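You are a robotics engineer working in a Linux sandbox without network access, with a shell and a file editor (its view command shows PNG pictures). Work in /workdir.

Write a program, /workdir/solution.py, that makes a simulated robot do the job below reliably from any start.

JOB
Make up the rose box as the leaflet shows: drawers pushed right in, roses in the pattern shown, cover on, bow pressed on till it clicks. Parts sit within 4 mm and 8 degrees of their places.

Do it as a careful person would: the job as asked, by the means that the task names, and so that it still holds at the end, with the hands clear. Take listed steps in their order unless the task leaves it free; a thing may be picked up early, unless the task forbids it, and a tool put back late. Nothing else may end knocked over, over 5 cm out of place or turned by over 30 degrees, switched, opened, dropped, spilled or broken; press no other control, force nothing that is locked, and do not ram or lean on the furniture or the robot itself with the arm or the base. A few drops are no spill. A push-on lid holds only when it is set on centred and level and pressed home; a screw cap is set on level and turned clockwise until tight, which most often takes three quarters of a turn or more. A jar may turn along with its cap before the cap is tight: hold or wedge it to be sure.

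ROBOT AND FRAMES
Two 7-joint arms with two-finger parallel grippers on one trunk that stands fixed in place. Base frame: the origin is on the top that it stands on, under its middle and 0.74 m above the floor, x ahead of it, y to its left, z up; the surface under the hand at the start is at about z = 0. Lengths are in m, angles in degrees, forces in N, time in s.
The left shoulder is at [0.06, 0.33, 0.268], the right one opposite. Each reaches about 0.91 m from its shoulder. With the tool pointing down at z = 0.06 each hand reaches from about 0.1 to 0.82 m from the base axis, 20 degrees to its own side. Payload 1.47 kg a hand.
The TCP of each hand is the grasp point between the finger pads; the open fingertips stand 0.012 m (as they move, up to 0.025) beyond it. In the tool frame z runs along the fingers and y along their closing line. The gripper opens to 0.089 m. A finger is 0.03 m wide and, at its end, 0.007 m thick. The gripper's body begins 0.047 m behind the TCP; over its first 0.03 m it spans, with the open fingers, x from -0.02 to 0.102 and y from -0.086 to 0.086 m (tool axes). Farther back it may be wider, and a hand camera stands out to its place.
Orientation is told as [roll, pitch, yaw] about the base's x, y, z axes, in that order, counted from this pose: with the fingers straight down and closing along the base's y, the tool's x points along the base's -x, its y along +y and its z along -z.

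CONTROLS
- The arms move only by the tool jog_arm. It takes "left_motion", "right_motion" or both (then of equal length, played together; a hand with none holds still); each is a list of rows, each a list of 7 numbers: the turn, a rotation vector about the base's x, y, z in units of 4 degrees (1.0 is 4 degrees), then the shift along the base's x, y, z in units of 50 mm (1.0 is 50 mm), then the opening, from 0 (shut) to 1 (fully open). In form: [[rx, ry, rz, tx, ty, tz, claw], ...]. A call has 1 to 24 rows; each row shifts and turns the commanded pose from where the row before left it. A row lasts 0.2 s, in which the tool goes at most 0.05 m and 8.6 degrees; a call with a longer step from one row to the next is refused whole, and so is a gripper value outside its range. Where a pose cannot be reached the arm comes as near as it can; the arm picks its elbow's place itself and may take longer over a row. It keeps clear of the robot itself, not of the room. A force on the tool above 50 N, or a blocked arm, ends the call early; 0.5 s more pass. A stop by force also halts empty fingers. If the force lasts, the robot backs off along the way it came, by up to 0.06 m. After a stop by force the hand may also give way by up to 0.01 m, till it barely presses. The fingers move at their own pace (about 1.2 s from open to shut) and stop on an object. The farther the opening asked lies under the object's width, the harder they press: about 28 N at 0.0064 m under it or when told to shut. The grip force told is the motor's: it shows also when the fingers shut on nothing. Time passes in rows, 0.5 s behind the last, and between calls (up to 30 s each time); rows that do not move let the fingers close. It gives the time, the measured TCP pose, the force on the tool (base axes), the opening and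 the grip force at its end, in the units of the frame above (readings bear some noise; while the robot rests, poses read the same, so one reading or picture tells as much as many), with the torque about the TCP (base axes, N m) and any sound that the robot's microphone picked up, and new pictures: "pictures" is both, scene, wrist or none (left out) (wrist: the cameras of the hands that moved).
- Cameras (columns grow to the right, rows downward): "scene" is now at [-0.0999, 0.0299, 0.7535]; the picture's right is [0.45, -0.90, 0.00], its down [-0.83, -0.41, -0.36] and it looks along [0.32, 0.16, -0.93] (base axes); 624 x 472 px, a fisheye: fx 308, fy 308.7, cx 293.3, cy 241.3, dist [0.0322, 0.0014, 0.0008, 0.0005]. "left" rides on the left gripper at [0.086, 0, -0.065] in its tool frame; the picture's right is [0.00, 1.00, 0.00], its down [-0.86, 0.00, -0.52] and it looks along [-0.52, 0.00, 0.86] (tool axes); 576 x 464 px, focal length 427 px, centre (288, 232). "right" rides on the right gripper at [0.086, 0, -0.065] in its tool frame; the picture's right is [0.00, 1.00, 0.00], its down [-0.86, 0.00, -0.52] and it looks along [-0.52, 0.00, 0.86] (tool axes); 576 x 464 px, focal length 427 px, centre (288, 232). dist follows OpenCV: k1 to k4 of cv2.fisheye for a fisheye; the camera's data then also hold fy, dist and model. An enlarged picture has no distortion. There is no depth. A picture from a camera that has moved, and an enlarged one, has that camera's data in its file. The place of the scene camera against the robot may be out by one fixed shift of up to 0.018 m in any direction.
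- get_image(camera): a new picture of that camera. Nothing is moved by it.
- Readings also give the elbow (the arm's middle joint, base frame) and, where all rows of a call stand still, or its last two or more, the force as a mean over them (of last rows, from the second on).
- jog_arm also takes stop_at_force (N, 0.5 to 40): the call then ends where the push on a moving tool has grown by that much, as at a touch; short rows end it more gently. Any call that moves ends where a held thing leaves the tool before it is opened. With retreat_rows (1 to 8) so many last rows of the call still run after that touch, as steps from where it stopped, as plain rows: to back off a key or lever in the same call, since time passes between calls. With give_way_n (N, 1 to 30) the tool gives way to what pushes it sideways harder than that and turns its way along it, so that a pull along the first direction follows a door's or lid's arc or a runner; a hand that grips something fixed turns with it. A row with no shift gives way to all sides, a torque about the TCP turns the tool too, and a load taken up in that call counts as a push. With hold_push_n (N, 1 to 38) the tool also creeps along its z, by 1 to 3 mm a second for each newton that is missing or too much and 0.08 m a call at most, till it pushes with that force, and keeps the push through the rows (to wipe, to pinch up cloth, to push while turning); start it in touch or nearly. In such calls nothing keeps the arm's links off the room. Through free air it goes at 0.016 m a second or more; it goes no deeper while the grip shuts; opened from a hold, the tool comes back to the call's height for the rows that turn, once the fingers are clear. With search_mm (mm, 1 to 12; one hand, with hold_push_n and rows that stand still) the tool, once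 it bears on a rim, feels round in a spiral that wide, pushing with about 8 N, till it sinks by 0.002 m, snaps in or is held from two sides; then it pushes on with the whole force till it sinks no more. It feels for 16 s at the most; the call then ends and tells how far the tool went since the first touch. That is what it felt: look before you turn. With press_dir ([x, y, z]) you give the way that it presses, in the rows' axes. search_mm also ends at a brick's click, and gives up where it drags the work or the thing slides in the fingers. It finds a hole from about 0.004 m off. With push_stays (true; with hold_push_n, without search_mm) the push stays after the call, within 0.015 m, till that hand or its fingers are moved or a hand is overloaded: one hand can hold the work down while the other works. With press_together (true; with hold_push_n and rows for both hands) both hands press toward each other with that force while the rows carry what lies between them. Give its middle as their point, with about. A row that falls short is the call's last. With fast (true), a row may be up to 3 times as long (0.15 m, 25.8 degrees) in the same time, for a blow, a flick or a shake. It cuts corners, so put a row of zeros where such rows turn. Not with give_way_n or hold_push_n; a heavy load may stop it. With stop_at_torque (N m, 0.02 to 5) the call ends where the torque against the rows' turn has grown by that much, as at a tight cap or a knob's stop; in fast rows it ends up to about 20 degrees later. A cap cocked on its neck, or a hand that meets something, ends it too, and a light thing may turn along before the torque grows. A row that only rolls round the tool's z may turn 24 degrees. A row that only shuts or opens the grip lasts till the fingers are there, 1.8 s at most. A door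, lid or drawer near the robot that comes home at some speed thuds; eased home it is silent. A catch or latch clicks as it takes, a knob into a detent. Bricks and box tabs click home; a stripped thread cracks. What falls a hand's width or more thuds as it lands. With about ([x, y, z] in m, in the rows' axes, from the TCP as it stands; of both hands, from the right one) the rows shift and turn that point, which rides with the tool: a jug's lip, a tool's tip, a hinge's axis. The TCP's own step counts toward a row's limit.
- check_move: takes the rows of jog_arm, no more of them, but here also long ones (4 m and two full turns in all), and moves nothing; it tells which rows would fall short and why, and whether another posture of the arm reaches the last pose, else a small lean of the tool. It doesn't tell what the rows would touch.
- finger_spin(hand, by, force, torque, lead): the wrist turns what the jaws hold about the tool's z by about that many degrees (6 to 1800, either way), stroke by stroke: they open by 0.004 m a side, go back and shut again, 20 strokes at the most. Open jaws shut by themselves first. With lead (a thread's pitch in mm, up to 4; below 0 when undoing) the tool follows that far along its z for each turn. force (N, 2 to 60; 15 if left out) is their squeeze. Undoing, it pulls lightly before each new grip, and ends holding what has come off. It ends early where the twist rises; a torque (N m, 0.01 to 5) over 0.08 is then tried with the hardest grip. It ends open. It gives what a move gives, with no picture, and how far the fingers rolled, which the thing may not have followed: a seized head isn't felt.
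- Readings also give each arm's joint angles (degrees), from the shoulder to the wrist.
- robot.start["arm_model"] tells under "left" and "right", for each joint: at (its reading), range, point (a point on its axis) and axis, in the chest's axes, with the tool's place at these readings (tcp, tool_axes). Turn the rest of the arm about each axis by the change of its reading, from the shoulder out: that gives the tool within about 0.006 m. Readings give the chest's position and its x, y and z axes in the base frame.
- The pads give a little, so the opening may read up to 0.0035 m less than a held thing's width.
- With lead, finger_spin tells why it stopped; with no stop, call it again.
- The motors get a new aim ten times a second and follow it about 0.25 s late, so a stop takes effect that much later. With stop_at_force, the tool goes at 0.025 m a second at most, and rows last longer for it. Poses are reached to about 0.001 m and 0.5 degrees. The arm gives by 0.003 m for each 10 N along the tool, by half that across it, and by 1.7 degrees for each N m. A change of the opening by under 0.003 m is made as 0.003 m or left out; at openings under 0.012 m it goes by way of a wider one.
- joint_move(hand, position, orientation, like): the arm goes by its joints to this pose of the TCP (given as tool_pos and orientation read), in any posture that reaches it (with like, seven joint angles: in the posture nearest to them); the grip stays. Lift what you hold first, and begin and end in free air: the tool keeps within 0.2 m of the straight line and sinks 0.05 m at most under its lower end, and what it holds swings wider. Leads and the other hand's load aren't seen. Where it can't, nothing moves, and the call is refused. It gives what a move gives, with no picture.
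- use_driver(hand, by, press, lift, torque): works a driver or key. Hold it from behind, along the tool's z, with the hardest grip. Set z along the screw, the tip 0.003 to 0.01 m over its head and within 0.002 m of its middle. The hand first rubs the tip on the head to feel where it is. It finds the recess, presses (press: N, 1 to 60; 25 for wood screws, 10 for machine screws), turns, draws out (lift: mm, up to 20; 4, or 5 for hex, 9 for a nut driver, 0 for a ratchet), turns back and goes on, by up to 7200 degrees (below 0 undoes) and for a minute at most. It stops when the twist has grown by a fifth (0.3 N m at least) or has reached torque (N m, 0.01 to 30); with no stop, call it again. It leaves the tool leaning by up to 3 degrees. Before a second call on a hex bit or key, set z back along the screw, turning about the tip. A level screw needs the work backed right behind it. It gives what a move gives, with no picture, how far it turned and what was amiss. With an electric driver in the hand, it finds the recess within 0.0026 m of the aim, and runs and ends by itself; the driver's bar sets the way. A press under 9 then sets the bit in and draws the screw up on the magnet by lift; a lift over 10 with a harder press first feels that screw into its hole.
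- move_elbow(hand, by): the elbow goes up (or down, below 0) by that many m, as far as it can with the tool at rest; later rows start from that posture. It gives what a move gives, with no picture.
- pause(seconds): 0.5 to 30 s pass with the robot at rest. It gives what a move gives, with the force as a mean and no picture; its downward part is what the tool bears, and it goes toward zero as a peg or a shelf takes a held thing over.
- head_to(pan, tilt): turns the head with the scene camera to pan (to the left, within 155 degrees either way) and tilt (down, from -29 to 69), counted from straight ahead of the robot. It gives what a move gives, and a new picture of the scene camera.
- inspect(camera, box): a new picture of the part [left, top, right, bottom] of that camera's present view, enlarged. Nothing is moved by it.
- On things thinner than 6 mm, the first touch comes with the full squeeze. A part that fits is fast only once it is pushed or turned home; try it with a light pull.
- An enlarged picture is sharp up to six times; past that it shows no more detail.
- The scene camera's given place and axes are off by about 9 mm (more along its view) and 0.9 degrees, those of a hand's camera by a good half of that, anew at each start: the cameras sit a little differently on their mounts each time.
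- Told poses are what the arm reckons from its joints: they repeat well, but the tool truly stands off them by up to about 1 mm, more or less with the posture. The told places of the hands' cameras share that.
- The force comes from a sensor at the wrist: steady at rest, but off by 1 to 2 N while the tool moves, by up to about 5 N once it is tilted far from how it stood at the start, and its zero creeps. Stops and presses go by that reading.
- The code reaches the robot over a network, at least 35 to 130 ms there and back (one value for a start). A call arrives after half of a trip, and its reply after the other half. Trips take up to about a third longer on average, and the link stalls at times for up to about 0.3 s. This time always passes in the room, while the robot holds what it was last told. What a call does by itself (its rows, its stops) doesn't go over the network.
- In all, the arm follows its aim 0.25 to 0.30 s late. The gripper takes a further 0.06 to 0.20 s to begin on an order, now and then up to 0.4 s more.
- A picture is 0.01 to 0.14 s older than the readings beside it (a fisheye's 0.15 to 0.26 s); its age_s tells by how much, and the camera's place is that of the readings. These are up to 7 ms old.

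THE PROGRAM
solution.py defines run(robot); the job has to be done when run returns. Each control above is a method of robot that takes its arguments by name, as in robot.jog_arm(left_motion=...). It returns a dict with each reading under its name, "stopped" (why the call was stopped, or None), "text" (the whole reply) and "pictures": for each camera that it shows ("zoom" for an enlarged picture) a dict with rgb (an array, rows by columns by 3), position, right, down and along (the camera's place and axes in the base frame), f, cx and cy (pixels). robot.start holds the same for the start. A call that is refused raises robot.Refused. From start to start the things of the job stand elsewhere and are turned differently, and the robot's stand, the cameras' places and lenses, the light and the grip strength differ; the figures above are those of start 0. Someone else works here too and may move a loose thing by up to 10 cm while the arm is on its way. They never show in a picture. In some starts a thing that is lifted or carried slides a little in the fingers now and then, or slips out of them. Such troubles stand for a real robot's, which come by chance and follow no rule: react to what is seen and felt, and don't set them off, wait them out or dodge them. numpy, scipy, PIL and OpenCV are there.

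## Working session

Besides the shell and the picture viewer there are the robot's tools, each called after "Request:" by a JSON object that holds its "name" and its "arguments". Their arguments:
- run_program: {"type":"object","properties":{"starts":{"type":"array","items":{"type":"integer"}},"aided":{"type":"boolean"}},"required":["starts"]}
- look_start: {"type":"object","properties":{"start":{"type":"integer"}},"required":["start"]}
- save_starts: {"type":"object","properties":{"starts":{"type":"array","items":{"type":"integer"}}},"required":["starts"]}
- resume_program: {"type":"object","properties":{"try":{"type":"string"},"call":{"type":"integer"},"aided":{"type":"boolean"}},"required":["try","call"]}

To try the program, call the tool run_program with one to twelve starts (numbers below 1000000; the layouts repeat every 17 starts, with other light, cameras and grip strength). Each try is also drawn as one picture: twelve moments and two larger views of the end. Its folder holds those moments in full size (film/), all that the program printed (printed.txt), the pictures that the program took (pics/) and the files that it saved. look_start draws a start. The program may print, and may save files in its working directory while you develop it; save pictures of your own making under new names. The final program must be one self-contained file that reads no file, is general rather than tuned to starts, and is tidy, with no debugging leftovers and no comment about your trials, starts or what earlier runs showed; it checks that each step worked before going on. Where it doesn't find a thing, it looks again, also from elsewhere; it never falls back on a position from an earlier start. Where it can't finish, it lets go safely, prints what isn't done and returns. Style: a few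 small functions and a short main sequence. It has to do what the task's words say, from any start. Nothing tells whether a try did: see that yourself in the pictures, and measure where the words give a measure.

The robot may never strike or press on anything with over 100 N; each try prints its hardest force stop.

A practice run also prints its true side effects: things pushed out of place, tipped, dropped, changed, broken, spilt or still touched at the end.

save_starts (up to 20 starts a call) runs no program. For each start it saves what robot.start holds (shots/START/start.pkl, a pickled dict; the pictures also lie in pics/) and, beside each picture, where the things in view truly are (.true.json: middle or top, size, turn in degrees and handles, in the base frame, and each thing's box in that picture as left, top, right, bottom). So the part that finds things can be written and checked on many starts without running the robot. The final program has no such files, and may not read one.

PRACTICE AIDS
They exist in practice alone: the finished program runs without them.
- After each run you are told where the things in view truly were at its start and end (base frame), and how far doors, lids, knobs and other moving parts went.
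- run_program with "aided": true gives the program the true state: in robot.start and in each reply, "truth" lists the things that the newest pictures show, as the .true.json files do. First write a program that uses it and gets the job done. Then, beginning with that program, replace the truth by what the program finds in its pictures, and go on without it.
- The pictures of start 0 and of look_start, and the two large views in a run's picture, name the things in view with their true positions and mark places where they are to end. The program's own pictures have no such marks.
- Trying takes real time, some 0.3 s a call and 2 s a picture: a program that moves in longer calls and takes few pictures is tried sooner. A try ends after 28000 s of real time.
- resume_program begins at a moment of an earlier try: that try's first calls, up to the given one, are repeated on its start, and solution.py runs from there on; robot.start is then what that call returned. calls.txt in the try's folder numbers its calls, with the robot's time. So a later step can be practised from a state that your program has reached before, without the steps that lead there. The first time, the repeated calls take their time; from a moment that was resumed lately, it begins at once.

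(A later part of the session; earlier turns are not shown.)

```bash
cd /workdir && wc -l src/* && cat src/00_head.py src/10_geometry.py src/15_camera.py
```

```text
    55 src/00_head.py
   165 src/10_geometry.py
   141 src/15_camera.py
   303 src/16_things.py
    89 src/17_table.py
   345 src/20_arm.py
   226 src/30_survey.py
   265 src/40_handling.py
   252 src/50_fitting.py
   144 src/60_room.py
   112 src/90_main.py
  2097 total
"""Make up the rose box: drawers in, roses in the leaflet's pattern, cover on, bow clicked on.

Lengths are in metres and angles in degrees. A thing's yaw turns its own axes about the base's z;
the box has its long side along its own x and its drawer slots toward its own -y.
"""
from collections import Counter
from copy import copy
from dataclasses import dataclass, field, replace
from functools import lru_cache
from heapq import heappop, heappush
from itertools import islice, product

import cv2
import numpy as np
from scipy import ndimage, optimize
from scipy.spatial.transform import Rotation

# The leaflet's pattern from above, back row first, with the drawers toward the viewer.
PATTERN = [["red", "white", "purple", "red"],
           ["white", "purple", "red", "white"],
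           ["purple", "red", "white", "purple"]]

# The parts.
BOX_HALF, FOAM_HALF, RIM_Z, FOAM_Z = np.array([0.106, 0.081]), np.array([0.102, 0.077]), 0.066, 0.074
HOLES = np.array([[x, y, FOAM_Z] for y in (0.05, 0, -0.05) for x in (-0.075, -0.025, 0.025, 0.075)])
SLOTS_X, SLOT_Z = (-0.05, 0.05), 0.003
DRAWER_HALF, DRAWER_Z, KNOB = np.array([0.028, 0.05]), 0.029, 0.013
HEAD_RADIUS, HEAD_TO_TOP, HEAD_TO_TIP = 0.02, 0.0165, 0.046
COVER_Z, PEG_Z, BOW_RADIUS, BOW_Z = 0.0535, 0.074, 0.036, 0.03
RACK_HALF, RACK_Z, STEM = np.array([0.08, 0.109]), 0.034, 0.027

# The sixteen seats in the box: what goes there, and where in the box's axes. The roses' are numbered as the holes.
SEATS = [(colour, hole + [0, 0, HEAD_TO_TIP - STEM]) for colour, hole in zip(sum(PATTERN, []), HOLES)]
SEATS += [("drawer", (x, DRAWER_HALF[1] - BOX_HALF[1], SLOT_Z)) for x in SLOTS_X]
SEATS += [("cover", (0, 0, RIM_Z)), ("bow", (0, 0, RIM_Z + COVER_Z))]
COVER, BOW = 14, 15
STAGES = {"drawers": (12, 13), "back row": range(4), "middle row": range(4, 8), "front row": range(8, 12),
          "cover": (COVER,), "bow": (BOW,)}

# The robot.
SHOULDER = {"left": np.array([0.06, 0.33, 0.268]), "right": np.array([0.06, -0.33, 0.268])}
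JOINT_SIGN = {"left": np.array([-1, 1, -1, 1, -1, 1, -1]), "right": np.ones(7)}
JOINT_RANGE = np.array([[-135, -100, -105, 3, -110, -45, -170], [135, 112, 105, 177, 110, 165, 170]])  # as used
UPPER_ARM, FOREARM = np.array([0.0525, 0, 0.293]), np.array([-0.0775, 0, 0.3425])
WRIST = np.array([-0.076, 0, 0.2468])
CAMERA_PLACE, CAMERA_TILT = np.array([0.086, 0, -0.065]), 31.0
FULL_GAP, FINGER_HALF = 0.0888, 0.015
LEAST_ROOM = 0.485  # that the shoulders need to each side; no wall stands nearer
WORST_COST = 9.0  # moves that cost more are not made
UP = np.array([0, 0, 1.0])
MIDDLE = np.array([0.33, 0.18, 0])  # of the part of the table that is searched


class Trouble(Exception):
    """A step did not work out."""


# ---------------------------------------------------------------- geometry

def norm(v):
    return np.linalg.norm(v, axis=-1)


def unit(v):
    return v / np.maximum(norm(v), 1e-12)[..., None]


def wrap(angle, period=360):
    return (angle + period / 2) % period - period / 2


def heading(v):
    return np.degrees(np.arctan2(v[1], v[0]))


def at_height(point, z):
    return np.array([point[0], point[1], z])


def turn(axes, *angles):
    """Rotation matrices from Euler angles, each a number or an array."""
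    angles = np.stack(np.broadcast_arrays(*angles), -1)
    matrices = Rotation.from_euler(axes, angles.reshape(-1, len(axes)), degrees=True).as_matrix()
    return matrices.reshape(angles.shape[:-1] + (3, 3))


def turning(direction, other):
    """The least turn that takes one direction to another."""
    return Rotation.align_vectors(other, direction)[0].as_matrix()


def tool_axes(yaw, lean=0.0):
    """Fingers down, camera opposite to yaw; a positive lean moves the hand's body toward yaw."""
    return turn("ZY", yaw, lean) @ np.diag([-1.0, 1, -1])


def lattice(half, step):
    """Points that fill a rectangle round the origin, its edges included."""
    xs, ys = (np.linspace(-h, h, int(np.ceil(2 * h / step)) + 1) for h in half)
    return np.array([[x, y, 0] for x in xs for y in ys])


def forward(side, joints):
    """Elbow, wrist, TCP and tool axes for rows of joint angles."""
    q = np.atleast_2d(joints) * JOINT_SIGN[side]
    upper = turn("ZYZ", *q[:, :3].T)
    fore = upper @ turn("Y", q[:, 3])
    last = fore @ turn("ZY", *q[:, 4:6].T)
    elbow = SHOULDER[side] + upper @ UPPER_ARM
    wrist = elbow + fore @ FOREARM
    return elbow, wrist, wrist + last @ WRIST, last @ turn("Z", q[:, 6] + 180)


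def inverse(side, pos, axes):
    """Rows of joint angles that reach a pose: closed form, for each of many angles of the last joint."""
    roll = np.repeat(np.arange(-170, 171, 2.0), 2)
    last = axes @ turn("Z", 180 - roll)
    span = pos - last @ WRIST - SHOULDER[side]
    bend = (norm(span) ** 2 - norm(UPPER_ARM) ** 2 - norm(FOREARM) ** 2) / (2 * norm(UPPER_ARM) * norm(FOREARM))
    elbow = np.degrees(np.arccos(bend.clip(-1, 1)) + np.arctan2(*UPPER_ARM[::2]) - np.arctan2(*FOREARM[::2]))
    slant = np.degrees(np.arctan2(*(UPPER_ARM + turn("Y", elbow) @ FOREARM).T[::2]))
    along, hinge = unit(span), last[:, :, 1]
    share = (along * hinge).sum(1)
    across = hinge - share[:, None] * along
    cos = -share / np.tan(np.radians(elbow - slant)) / np.maximum(norm(across), 1e-9)
    sin = np.resize([1, -1], len(roll)) * np.sqrt((1 - cos ** 2).clip(0))
    inward = unit(cos[:, None] * unit(across) + sin[:, None] * np.cross(along, unit(across)))
    upper = np.stack([inward, np.cross(along, inward), along], -1) @ turn("Y", -slant)
    rest = (upper @ turn("Y", elbow)).transpose(0, 2, 1) @ last
    q = np.degrees([np.arctan2(upper[:, 1, 2], upper[:, 0, 2]), np.arccos(upper[:, 2, 2].clip(-1, 1)),
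                    np.arctan2(upper[:, 2, 1], -upper[:, 2, 0]), np.radians(elbow),
                    np.arctan2(-rest[:, 0, 1], rest[:, 1, 1]), np.arctan2(-rest[:, 2, 0], rest[:, 2, 2]),
                    np.radians(roll)]).T[(abs(bend) < 1) & (abs(cos) < 1)]
    q = wrap(np.r_[q, q * [1, -1, 1, 1, 1, 1, 1] + [180, 0, 180, 0, 0, 0, 0]] * JOINT_SIGN[side])
    return q[((q > JOINT_RANGE[0]) & (q < JOINT_RANGE[1])).all(1)]


def follow(side, joints, pos, axes):
    """The postures on the straight way to a pose, if the joints turn as little as they can."""
    way = [joints]
    for steps_left in (5, 4, 3, 2, 1):
        _, _, places, frames = forward(side, way[-1] + np.r_[np.zeros((1, 7)), 0.01 * np.eye(7)])
        places, frames = np.r_[places, [pos]], np.r_[frames, [axes]]
        changes = np.c_[places - places[0], Rotation.from_matrix(frames @ frames[0].T).as_rotvec()]
        way.append(way[-1] + 0.01 * np.linalg.pinv(changes[1:8].T) @ changes[8] / steps_left)
    return np.array(way)


def finger_reach(gap):
    """How far the fingertips stand beyond the TCP."""
    return np.sqrt(0.055 ** 2 - (gap / 2 - 0.009) ** 2) - 0.03


@lru_cache
def hand_balls(gap):
    """The hand as balls (x, y, z, radius) in its tool axes."""
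    tip = finger_reach(gap)
    balls = [(0, 0, -0.068, 0.021), (-0.038, 0, -0.1, 0.024), (0.06, 0, -0.11, 0.012),
             (0, 0, -0.175, 0.044), (0, 0, -0.25, 0.055)]
    for s in (-1, 1):
        balls += [(x, s * (gap / 2 + 0.003), tip - 0.003, 0.003) for x in (-0.012, 0, 0.012)]
        balls += [(x, s * (gap / 2 + 0.006), tip - 0.022, 0.006) for x in (-0.009, 0.009)]
        balls += [(0, s * (gap / 2 + 0.012), tip - 0.048, 0.015), (0, s * (gap / 2 + 0.03), -0.055, 0.017),
                  (0, s * 0.03, -0.068, 0.021), (0, s * 0.018, -0.115, 0.038), (0.092, s * 0.008, -0.085, 0.02)]
    return np.array(balls)


def placed(balls, pos, axes):
    """Balls given in tool axes, in the base frame (for one pose or for rows of poses)."""
    centres = np.expand_dims(pos, -2) + balls[:, :3] @ np.swapaxes(axes, -1, -2)
    return np.concatenate([centres, np.broadcast_to(balls[:, 3:], centres.shape[:-1] + (1,))], -1)


def arm_balls(side, joints):
    """Upper arm (first four), forearm and wrist as a chain of balls, for rows of joint angles."""
    q = np.atleast_2d(joints) * JOINT_SIGN[side]
    upper = turn("ZYZ", *q[:, :3].T)
    shoulder = placed(np.array([[0, 0, 0, 0.06], [0, -0.07, 0, 0.06]]), SHOULDER[side], turn("Z", q[:, 0]))
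    middle = placed(np.array([[0, 0, 0.16, 0.06], [*UPPER_ARM, 0.07]]), SHOULDER[side], upper)
    fore = np.array([[0, 0.088, 0, 0.05], [-0.07, 0.08, 0.09, 0.05], [-0.0775, 0, 0.13, 0.06],
                     [-0.0775, 0, 0.24, 0.06], [*FOREARM, 0.075]])
    return np.concatenate([shoulder, middle, placed(fore, middle[:, 1, :3], upper @ turn("Y", q[:, 3]))], 1)


def ball_gaps(a, b):
    """Least distance between two sets of balls (the leading axes broadcast)."""
    a, b = a[..., :, None, :], b[..., None, :, :]
    return (norm(a[..., :3] - b[..., :3]) - a[..., 3] - b[..., 3]).min((-1, -2))


@dataclass(eq=False)
class Block:
    """A solid: a cuboid with half sizes, grown by a radius."""
    centre: np.ndarray
    half: tuple
    axes: np.ndarray = field(default_factory=lambda: np.eye(3))
    radius: float = 0.0

    def distance(self, points):
        out = abs((points - self.centre) @ self.axes) - self.half
        return norm(out.clip(0)) + out.max(-1).clip(None, 0) - self.radius

    def corners(self):
        """Balls whose hull is the solid's part above the table."""
        points = self.centre + np.array(list(product((-1, 1), repeat=3))) * self.half @ self.axes.T
        return np.c_[points[:, :2], points[:, 2].clip(0), np.full(8, self.radius)]


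def clearance(balls, solids):
    """Distance of each ball to the nearest of the solids."""
    gaps = [solid.distance(balls[..., :3]) for solid in solids]
    return np.min(gaps + [np.ones(balls.shape[:-1])], axis=0) - balls[..., 3]


STAND = [Block(np.array([0, 0, 0.4]), (0.015, 0.015, 0.4), radius=0.015),
         Block(np.array([0, 0, 0]), (0, 0, 0), radius=0.058),
         Block(np.array([0.035, 0, 0.07]), (0.05, 0.03, 0.03))]
STAND += [Block(at_height(shoulder, z), (0, 0, z), radius=radius)
          for shoulder in SHOULDER.values() for z, radius in ((0, 0.068), (0.13, 0.056))]
BEHIND = Block(np.array([-1, 0, 0]), (0.97, 0, 2), radius=0.09)  # the hands stay away from the mast and what is behind it


# ---------------------------------------------------------------- pictures

def ramp(value, none, full):
    return ((value - none) / (full - none)).clip(0, 1)


def texture(light):
    """How much fine detail there is round each pixel."""
    level = np.log(light + 0.04)
    detail = cv2.GaussianBlur(abs(level - cv2.GaussianBlur(level, (0, 0), 2)), (0, 0), 1.5)
    return cv2.erode(cv2.dilate(detail, np.ones((3, 3))), np.ones((9, 9)))


# How much a pixel looks like something, from its log red/green (a), log blue/green (b) and lightness.
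CHANNELS = {
    "light": lambda a, b, light: light,
    "red": lambda a, b, light: ramp(a - abs(b), 0.35, 0.6),
    "purple": lambda a, b, light: ramp(b, 0.2, 0.4) * ramp(a, 0, 0.1) * ramp(light, 0.6, 0.45),
    "white": lambda a, b, light: (ramp(np.hypot(a, 0.7 * b), 0.26, 0.17) * (0.6 + 0.4 * ramp(light, 0.85, 0.6))
                                  * ramp(light, 0.05, 0.09) * ramp(texture(light), 0.006, 0.014)
                                  * ramp(-a - 0.5 * b, 0.15, 0.07)),
    "green": lambda a, b, light: ramp(-a - b, 0.45, 0.65) * ramp(-a, 0.1, 0.2),
    "foam": lambda a, b, light: ramp(-a - 0.5 * b, 0.05, 0.17) * ramp(light, 0.8, 0.6),
    "yellow": lambda a, b, light: ramp(-b - a, 0.17, 0.33) * ramp(-b, 0.28, 0.42) * ramp(a, -0.1, 0),
    "pink": lambda a, b, light: ramp(a, 0.12, 0.22) * ramp(b, 0, 0.08) * ramp(a - b, 0, 0.08) * ramp(light, 0.2, 0.3),
    "lilac": lambda a, b, light: ramp(b - a, 0, 0.08) * ramp(b, 0.1, 0.2) * ramp(light, 0.2, 0.3) * ramp(a, 0, 0.05),
    "peg": lambda a, b, light: ramp(abs(a - 0.44), 0.2, 0.1) * ramp(abs(b - 0.15), 0.15, 0.08) * ramp(light, 0.3, 0.4),
    "copper": lambda a, b, light: ramp(a - b, 0, 0.4),
    "brown": lambda a, b, light: ramp(a - b, 0.3, 0.45) * ramp(-b, 0.12, 0.22),
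    "wall": lambda a, b, light: ramp(a - b, 0.1, 0.22),
    "cream": lambda a, b, light: ramp(light, 0.35, 0.8),
    "dim": lambda a, b, light: ramp(light, 0.72, 0.45),
    "ink": lambda a, b, light: ramp(light, 0.8, 0.55),
    "other": lambda a, b, light: np.maximum(ramp(texture(light), 0.01, 0.03), ramp(light, 0.45, 0.35)),
}


def square(middle, count, step):
    """A level grid of points round the middle: rows go along x, columns along y."""
    offsets = np.arange(-count, count + 1) * step
    return middle + np.stack(np.broadcast_arrays(offsets[:, None], offsets[None], 0.0), -1)


class Camera:
    """A camera with what has been learnt of it: how it sits on its mount, and its colour cast."""

    def __init__(self):
        self.mount = np.zeros(7)  # turn (radians) and shift in its own axes, share of focal length
        self.casts = []

    def white(self, rgb):
        """The table's colour in a picture: the bright part of it, with the cast of the first pictures."""
        pixels = rgb[::6, ::6].reshape(-1, 3)
        low, high = np.percentile(pixels[:, 1], [72, 94])
        bright = np.median(pixels[(pixels[:, 1] >= low) & (pixels[:, 1] <= high)], axis=0)
        self.casts.append(bright)
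        usual = np.median(self.casts[:9], axis=0)
        return usual * max(bright[1] / usual[1], 0.85)


class View:
    """A picture, and the way between its pixels and the base frame."""

    def __init__(self, camera, picture):
        self.camera, self.picture = camera, picture
        rgb = cv2.GaussianBlur(np.asarray(picture["rgb"], np.float32), (0, 0), 0.8)
        rgb /= camera.white(rgb)
        red, green, blue = np.log(rgb + 0.04).transpose(2, 0, 1)
        self.colour = red - green, blue - green, rgb.mean(2)
        self.channels = {"seen": (np.asarray(picture["rgb"]).max(2) > 0).astype(np.float32)}
        self.channels["seen"] = cv2.morphologyEx(self.channels["seen"], cv2.MORPH_CLOSE, np.ones((9, 9)))
        self.centre = np.array([picture["cx"], picture["cy"]])
        self.told_axes = np.array([picture["right"], picture["down"], picture["along"]], float).T

    eye = property(lambda self: self.picture["position"] + self.told_axes @ self.camera.mount[3:6])
    axes = property(lambda self: self.told_axes @ Rotation.from_rotvec(self.camera.mount[:3]).as_matrix())
    focal = property(lambda self: self.picture["f"] * (1 + self.camera.mount[6]))

    def pixels(self, points):
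        local = (points - self.eye) @ self.axes
        return self.centre + self.focal * local[..., :2] / local[..., 2:].clip(1e-3)

    def rays(self, pixels):
        flat = (np.asarray(pixels, float) - self.centre) / self.focal
        return unit(np.concatenate([flat, np.ones_like(flat[..., :1])], -1) @ self.axes.T)

    def onto(self, points, z):
        """Where the points appear on a level plane."""
        return self.eye + (points - self.eye) * (z - self.eye[2]) / (points - self.eye)[..., 2:]

    def channel(self, name):
        if name not in self.channels:
            self.channels[name] = CHANNELS[name](*self.colour).astype(np.float32)
        return self.channels[name]

    def sample(self, name, points):
        """A channel's values at a grid of points."""
        border = cv2.BORDER_CONSTANT if name == "seen" else cv2.BORDER_REPLICATE
        where = self.pixels(points).clip(-9, 9999).astype(np.float32)
        return cv2.remap(self.channel(name), where, None, cv2.INTER_LINEAR, borderMode=border)

    def outline(self, points):
        return cv2.convexHull(self.pixels(points).clip(-9999, 9999).astype(np.int32))

    def shows(self, point, radius):
        """Whether the picture holds all of a level disc."""
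        return self.sample("seen", square(point, 4, radius / 4)).mean() > 0.9

    def hide(self, balls):
        """Marks what lies behind the hull of some balls as not seen."""
        balls = balls[(balls[:, :3] - self.eye) @ self.axes[:, 2] > balls[:, 3]]
        if len(balls):
            rim = turn("Z", np.arange(0, 360, 30))[:, :, 0] @ self.axes.T
            points = balls[:, None, :3] + (1.15 * balls[:, None, 3:] + 0.002) * rim
            cv2.fillConvexPoly(self.channels["seen"], self.outline(points.reshape(-1, 3)), 0)

    def without(self, things, margin):
        """The same view with some things marked as not seen."""
        view = copy(self)
        view.channels = {**self.channels, "seen": self.channels["seen"].copy()}
        for thing in things:
            view.hide(np.concatenate([solid.corners() for solid in thing.solids()]) + [0, 0, 0, margin])
        return view


def flatten(pictures, step=0.0015):
    """Joins pictures that were taken from one place into one that looks straight down on the table."""
    grid = square(np.array([0.38, 0.22, 0]), int(0.82 / step), step)
    grid = grid[abs(grid[:, 0, 0] - 0.4) < 0.47]
    rgb, nearest = np.zeros(grid.shape, np.uint8), np.ones(grid.shape[:2])
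    for picture in pictures:
        view = View(Camera(), picture)
        pixels = view.pixels(grid).astype(np.float32)
        off = abs(2 * pixels / picture["rgb"].shape[1::-1] - 1).max(-1) + 0.01
        rgb[off < nearest] = cv2.remap(picture["rgb"], pixels, None, cv2.INTER_LINEAR)[off < nearest]
        nearest = np.minimum(nearest, off)
    row, column = (view.eye - grid[0, 0])[:2] / step
    return dict(rgb=rgb, position=view.eye, right=(0, 1, 0), down=(1, 0, 0), along=(0, 0, -1),
                f=view.eye[2] / step, cx=column, cy=row)
```

```bash
cd /workdir && cat src/20_arm.py
```

```text
# ---------------------------------------------------------------- arms

@dataclass(eq=False)
class Move:
    """A way to do a step: the arm travels to the first pose and jogs through the others."""
    arm: "Arm"
    poses: list
    cost: float = 0.0
    gap: float = FULL_GAP
    held: Thing = None  # what the hand holds, in its tool axes
    lift: float = 0.0  # by which the arm goes up from the last pose, if it doesn't go back the way it came
    postures: np.ndarray = None


def hand_with(gap, held):
    return np.r_[hand_balls(gap), held.balls()] if held else hand_balls(gap)


def closeness(move, solids):
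    """A cost for bringing the hand, and what it holds on the way to the last pose, near to things."""
    hands = [hand_with(move.gap, move.held)] * max(len(move.poses) - 1, 1) + [hand_balls(move.gap)]
    balls = np.concatenate([placed(hand, *pose) for hand, pose in zip(hands, move.poses)])
    gaps = np.minimum(clearance(balls, solids), balls[:, 2] - balls[:, 3] + 0.003)
    cost = 25 * (0.008 - gaps).clip(0).sum() + 300 * (-gaps).clip(0).sum()
    cost += min(5.0, 60 * (0.005 - move.arm.table.clutter_gaps(balls)).clip(0).sum())
    return cost if gaps.min() > -0.003 else np.inf


def likeness(move, other):
    """Whether two moves end in much the same pose of the same arm."""
    (pos, axes), (other_pos, other_axes) = move.poses[-1], other.poses[-1]
    return move.arm is other.arm and norm(pos - other_pos) < 0.02 and abs(axes - other_axes).max() < 0.4


def ranked(moves, ignore=()):
    """Those of the moves that can be made, the cheapest first in closeness to things and in posture."""
    moves = [move for move in moves if all(norm(pos - SHOULDER[move.arm.side]) < 0.88 for pos, _ in move.poses)]
    solids = moves[0].arm.table.solids(ignore) if moves else []
    for move in moves:
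        move.cost += closeness(move, solids) + 0.1 * (1 - move.arm.axes[:, 0] @ move.poses[0][1][:, 0])
        move.cost += 2.5 * sum(likeness(move, failed) for failed in move.arm.table.failed)
    waiting, ready = sorted((move for move in moves if move.cost < WORST_COST), key=lambda move: move.cost), []
    while waiting or ready:
        if waiting and not (ready and ready[0].cost < waiting[0].cost + 0.6):
            move = waiting.pop(0)
            move.cost += move.arm.choose_postures(move, solids)
            ready = sorted(ready + [move] * int(move.cost < WORST_COST), key=lambda move: move.cost)
        else:
            yield ready.pop(0)


def best_move(moves, ignore=()):
    return next(ranked(moves, ignore), None)


class Arm:
    """One arm with its hand and its camera."""

    def __init__(self, side, robot, readings, table):
        self.side, self.robot, self.readings, self.table = side, robot, readings, table
        self.other = None
        self.asked_gap, self.held = FULL_GAP, None
        self.home, self.resting = None, False
        self.camera = Camera()

    pos = property(lambda self: np.array(self.readings[self.side + "_tool_pos"]))
    axes = property(lambda self: turn("xyz", *self.readings[self.side + "_orientation"]) @ tool_axes(0))
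    joints = property(lambda self: np.array(self.readings[self.side + "_joint angles"]))
    gap = property(lambda self: self.readings[self.side + "_finger_gap"])
    load = property(lambda self: self.held.carried(self.pos, self.axes))

    def call(self, control, **arguments):
        """Uses a control; tells why it was stopped, if it was."""
        self.readings.update(getattr(self.robot, control)(**arguments))
        self.resting = False
        for arm in (self, self.other):
            if arm.held and arm.gap < arm.asked_gap + 0.0018:
                kind, arm.held = arm.held.kind, None
                raise Trouble(f"the {arm.side} hand has lost hold of the {NAMES[kind]}")
        return self.readings["stopped"]

    def nears_wall(self, pos, axes):
        """Whether the elbow, which the robot places itself in a jog, would drift against a wall."""
        gaps = clearance(arm_balls(self.side, follow(self.side, self.joints, pos, axes))[:, 3:], self.table.walls).min(1)
        return gaps.min() < min(gaps[0] - 0.002, 0)

    def jog(self, pos=None, axes=None, step=0.03, rows=1, **options):
        """Goes straight to a pose; tells why it was stopped, if it was."""
        pos, axes = self.pos if pos is None else pos, self.axes if axes is None else axes
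        if self.nears_wall(pos, axes):
            raise Trouble(f"the {self.side} elbow would come too near to a wall")
        shift, spin = pos - self.pos, Rotation.from_matrix(axes @ self.axes.T).as_rotvec(degrees=True)
        count = int(np.ceil(max(rows, norm(shift) / step, norm(spin) / 6)))
        row = [float(v) for v in (*spin / count / 4, *shift / count / 0.05, self.asked_gap / FULL_GAP)]
        for done in range(0, count, 24):
            stopped = self.call("jog_arm", **{self.side + "_motion": [row] * min(24, count - done)}, **options)
            if stopped:
                return stopped
        return None

    def go(self, pos, axes=None, step=0.03):
        """Goes a short way to a pose through free air; by the joints, where the elbow has to be kept off a wall."""
        axes = self.axes if axes is None else axes
        if self.nears_wall(pos, axes):
            choices = inverse(self.side, pos, axes)
            choices = choices[clearance(arm_balls(self.side, choices)[:, 3:], self.table.walls).min(1) > 0]
            if len(choices) and self.swing(choices[norm(choices - self.joints).argmin()], pos, axes):
                return
        for _ in range(2):
            stopped = self.jog(pos, axes, step)
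            if norm(self.pos - pos) < 0.004:
                return
            if stopped and "left the tool" not in stopped:
                break
        raise Trouble(f"the {self.side} arm was held up")

    def feel(self, pos, axes=None, force=3.0, step=0.005, expected=0.008):
        """Goes slowly toward a pose; tells whether it touched something.

        Farther from the pose than a touch is expected, it takes two stops at one place to count as one.
        """
        for attempt in range(4):
            before = self.pos
            if not self.jog(pos, axes, step, stop_at_force=force):
                return False
            if "blocked" in self.readings["stopped"]:
                raise Trouble(f"the {self.side} arm was held up")
            if norm(self.pos - pos) < expected or attempt and norm(self.pos - before) < 0.003:
                break
        return True

    def set_gap(self, gap):
        """Asks the fingers for a gap and gives the one that they reach."""
        if abs(gap - self.asked_gap) > 1e-4:
            self.asked_gap = gap
            self.jog()
        return self.gap

    def lowest(self):
        """The height of the fingers' lowest point."""
        balls = placed(hand_balls(self.gap), self.pos, self.axes)
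        return (balls[:, 2] - balls[:, 3]).min()

    def release(self, gap):
        thing, self.held = self.load, None
        self.set_gap(gap)
        return thing

    def hide_in(self, view):
        """Marks the arm and what it holds as not seen."""
        own = view.camera is self.camera
        model = hand_balls(self.gap)
        hand = placed(model, self.pos, self.axes)
        chain = np.r_[[[*SHOULDER[self.side][:2], 0, 0.06]], arm_balls(self.side, self.joints)[0], hand[[4, 3, 0]]]
        for link in range(4 if own else len(chain) - 1):
            view.hide(chain[link:link + 2])
        for side in (-1, 1):
            view.hide(hand[(side * model[:, 1] > 0) & (model[:, 0] < 0.05) & (model[:, 2] > -0.06)])
        if self.held and not (own and (self.held.is_rose or self.held.kind == "cover")):
            view.hide(self.load.balls() + [0, 0, 0, 0.004])

    def view(self):
        view = View(self.camera, self.robot.get_image(camera=self.side)["pictures"][self.side])
        hide_robot(view, (self, self.other))
        return view

    def balls(self, joints):
        hand = placed(hand_with(self.gap, self.held), *forward(self.side, joints)[2:])
        return np.r_[arm_balls(self.side, joints)[0], hand[0], [[*SHOULDER[self.side], 0.08]]]

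    def link_gaps(self, joints, solids, other_joints):
        """For rows of joint angles: the least room between the links and the room or the robot."""
        links = arm_balls(self.side, joints)
        hand = hand_balls(FULL_GAP)
        hand = placed(hand[hand[:, 3] > 0.014], *forward(self.side, joints)[2:])
        return np.min([clearance(links[:, 3:], solids).min(1), (links[:, 3:, 2] - links[:, 3:, 3]).min(1) - 0.03,
                       ball_gaps(np.concatenate([links, hand], 1), self.other.balls(other_joints)) - 0.035,
                       ball_gaps(hand, links[:, :4]) - 0.008, ball_gaps(links[:, -1:], links[:, :3]) + 0.02,
                       ball_gaps(hand, links[:, 6:8]) - 0.012, clearance(hand, [BEHIND]).min(1)], axis=0)

    def posture_cost(self, joints, solids):
        gaps = self.link_gaps(joints, solids, self.other.home.postures[0] if self.other.home else self.other.joints)
        limit = np.minimum(joints - JOINT_RANGE[0], JOINT_RANGE[1] - joints).min(1)
        elbow = forward(self.side, joints)[0]
        return (np.where(gaps < 0, np.inf, 25 * (0.04 - gaps).clip(0)) + 0.12 * (15 - limit).clip(0)
                + 4 * (0.57 - elbow[:, 2]) + 0.004 * abs(joints[:, [2, 4]]).sum(1) + 0.04 * (55 - joints[:, 3]).clip(0))

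    def choose_postures(self, move, solids):
        """Ranks the postures to begin a move in, and gives the cost of the best.

        In a jog the robot picks the posture itself, taken here as the nearest one. Where that one is not clear,
        another can be had at a cost, except on the way to the last pose.
        """
        stops, (pos, axes) = [], move.poses[-1]
        for pose in [(pos + move.lift * UP, axes)] * bool(move.lift) + move.poses[::-1]:
            choices = inverse(self.side, *pose)
            if not len(choices):
                return np.inf
            stops.insert(0, (choices, self.posture_cost(choices, solids)))
        first, cost = joints, _ = stops[0]
        for number, (choices, costs) in enumerate(stops[1:] + ([] if move.lift else stops[-2::-1]), 2):
            steps = norm(joints[:, None] - choices[None])
            costs = costs + 0.03 * (steps - 60).clip(0) + 2 * (steps > steps.min(1, keepdims=True))
            picks = (steps + 1000 * (np.isinf(costs) & (number != len(move.poses)))).argmin(1)
            cost, joints = np.maximum(cost, costs[np.arange(len(picks)), picks]), choices[picks]
        cost = cost + 0.001 * abs(first - self.joints).sum(1)
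        order = np.argsort(cost)
        move.postures = first[order[cost[order] < cost.min() + 1]][:18:3]
        return cost.min()

    def margins(self, joints):
        """For rows of joint angles: by how much the hand and the links keep more than their distance from things."""
        solids = self.table.solids()
        hand = placed(hand_with(self.gap, self.held), *forward(self.side, joints)[2:])
        return np.array([clearance(hand, solids).min(1) - 0.02, self.table.clutter_gaps(hand).min(1) - 0.01,
                         hand[..., 2].min(1) - 0.155, self.link_gaps(joints, solids, self.other.joints) - 0.01])

    def way_is_clear(self, start, end):
        """Whether a move by the joints stays near the straight line, and no nearer to things than at its ends."""
        joints = np.linspace(start, end, 17)
        pos = forward(self.side, joints)[2]
        off_line = norm(pos[:, None] - np.linspace(pos[0], pos[-1], 17)).min(1).max()
        if off_line > 0.18 or pos[:, 2].min() < pos[[0, -1], 2].min() - 0.04:
            return False
        margins = self.margins(joints)
        return (margins.min(1) > margins[:, [0, -1]].min(1).clip(None, 0) - 0.004).all()

    def swing(self, joints, pos, axes):
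        """A move by the joints; tells whether the robot made it, and in that posture."""
        orientation = Rotation.from_matrix(axes @ tool_axes(0)).as_euler("xyz", degrees=True)
        try:
            if self.call("joint_move", hand=self.side, position=pos.tolist(),
                         orientation=orientation.tolist(), like=joints.tolist()):
                raise Trouble(f"the {self.side} arm was held up")
        except self.robot.Refused:
            return False
        return norm(np.subtract(*forward(self.side, [joints, self.joints])[0])) < 0.04

    def vias(self, goal):
        """Postures that may lead round things: above here and above the goal, high ones, and some in between."""
        vias, ends = [], np.array([self.joints, goal])
        for joints, pos, axes in zip(ends, *forward(self.side, ends)[2:]):
            above = inverse(self.side, pos + 0.1 * UP, axes)
            vias += list(above[np.argsort(norm(above - joints))[:1]])
        turns = [heading(pos - SHOULDER[self.side]) * JOINT_SIGN[self.side][0] for pos in forward(self.side, ends)[2]]
        for (lean, bend), base, roll in product(((-15, 110), (5, 75)), (np.mean(turns), *turns, 0), ends[:, 6]):
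            vias.append([base, lean, 0, bend, 0, 180 - lean - bend, roll])
        between = np.linspace(*ends, 60) + np.random.default_rng(0).normal([0, -5, 0, -15, 0, 15, 0], 18, (60, 7))
        vias = np.vstack([vias, between.clip(*JOINT_RANGE)])
        return vias[(self.margins(vias).T >= self.margins(ends).min(1).clip(None, 0)).all(1)]

    def route(self, goals, barred):
        """The postures along a short and clear way to one of the goals, none of them barred; empty if there is none."""
        nodes = np.vstack([self.joints, goals, self.vias(goals[0])])
        lengths = norm((nodes[:, None] - nodes[None]) * [1, 1, 1, 1, 1, 1, 0.4]) + 40
        ahead = np.r_[0, 3 * np.arange(len(goals)), lengths[len(goals) + 1:, 1:len(goals) + 1].min(1)]
        done = {i for i, node in enumerate(nodes) if i and any(abs(node - posture).max() < 3 for posture in barred)}
        queue, checks = [(0.0, [0])], 0
        while queue and checks < 500:
            cost, way = heappop(queue)
            last = way[-1]
            if last in done:
                continue
            checks += 1
            if last == 0 or self.way_is_clear(*nodes[way[-2:]]):
                if 0 < last <= len(goals):
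                    return list(nodes[way[1:]])
                done.add(last)
                for node in set(range(len(nodes))) - done:
                    heappush(queue, (cost - ahead[last] + lengths[last, node] + ahead[node], way + [node]))
        return []

    def travel(self, move):
        """Takes the arm through free air to the first pose of a move; tells whether it got there."""
        barred = []
        while len(barred) < 4:
            way = self.route(move.postures, barred)
            poses = [[part[0] for part in forward(self.side, via)[2:]] for via in way[:-1]] + move.poses[:1]
            refused = next((joints for joints, pose in zip(way, poses) if not self.swing(joints, *pose)), None)
            if refused is None:
                return bool(way)
            barred.append(refused)
        return False

    def rise(self, height):
        if self.pos[2] < height - 0.002:
            above = at_height(self.pos, height)
            if self.nears_wall(above, self.axes):
                return self.go(above)
            self.jog(above, step=0.01, stop_at_force=15)

    def choose_home(self):
        """Picks a place to rest: high, to the arm's own side and away from the box."""
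        outward = -JOINT_SIGN[self.side][0]
        options = []
        for angle, spin in product(range(-15, 91, 15), (45, 90)):
            pos = at_height(SHOULDER[self.side], 0.41) + turn("Z", outward * angle) @ [0.41, 0, 0]
            near = max(0, 0.6 - norm(pos[:2] - self.table.box.pos[:2])) if self.table.box else 0
            cost = 8 * near + abs(angle - (0 if self.side == "left" else 30)) / 60
            options.append(Move(self, [(pos, tool_axes(outward * (angle + spin)))], cost, self.gap, self.held))
        self.home, self.resting = best_move(options) or self.home, False

    def rest(self):
        if not self.resting and not self.travel(self.home):
            raise Trouble(f"the {self.side} arm finds no way to its rest")
        self.resting = True


def hide_robot(view, arms):
    for arm in arms:
        arm.hide_in(view)
    for solid in STAND[:3]:
        view.hide(solid.corners())


def begin(moves, ignore=()):
    """Takes an arm to the first pose of the best move that it finds a way to; gives that move, or None."""
    for move in islice(ranked(moves, ignore), 4):
        move.arm.other.rest()
        move.arm.table.move = move
        if move.arm.travel(move):
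            return move
        move.arm.table.failed.append(move)
    return None


def aimed(axes, target, distance, slant=CAMERA_TILT):
    """The tool's pose in which its camera sees the target, at that slant to the fingers."""
    return target - axes @ (CAMERA_PLACE + distance * turn("Y", -slant)[:, 2]), axes


def look_moves(arms, target, distance, elevations=(88, 72, 59), yaws=range(0, 360, 30)):
    """Moves that point a free hand's camera at a target."""
    for arm, elevation, yaw in product(arms, elevations, yaws):
        if not arm.held:
            pose = aimed(tool_axes(yaw, elevation - 90 + CAMERA_TILT), target, distance)
            yield Move(arm, [pose], 0.03 * abs(elevation - elevations[0]) + 0.3 * arm.resting)


def look(moves):
    """The picture from the best of some moves, or None if none can be made."""
    move = begin(moves)
    return move and move.arm.view()
```

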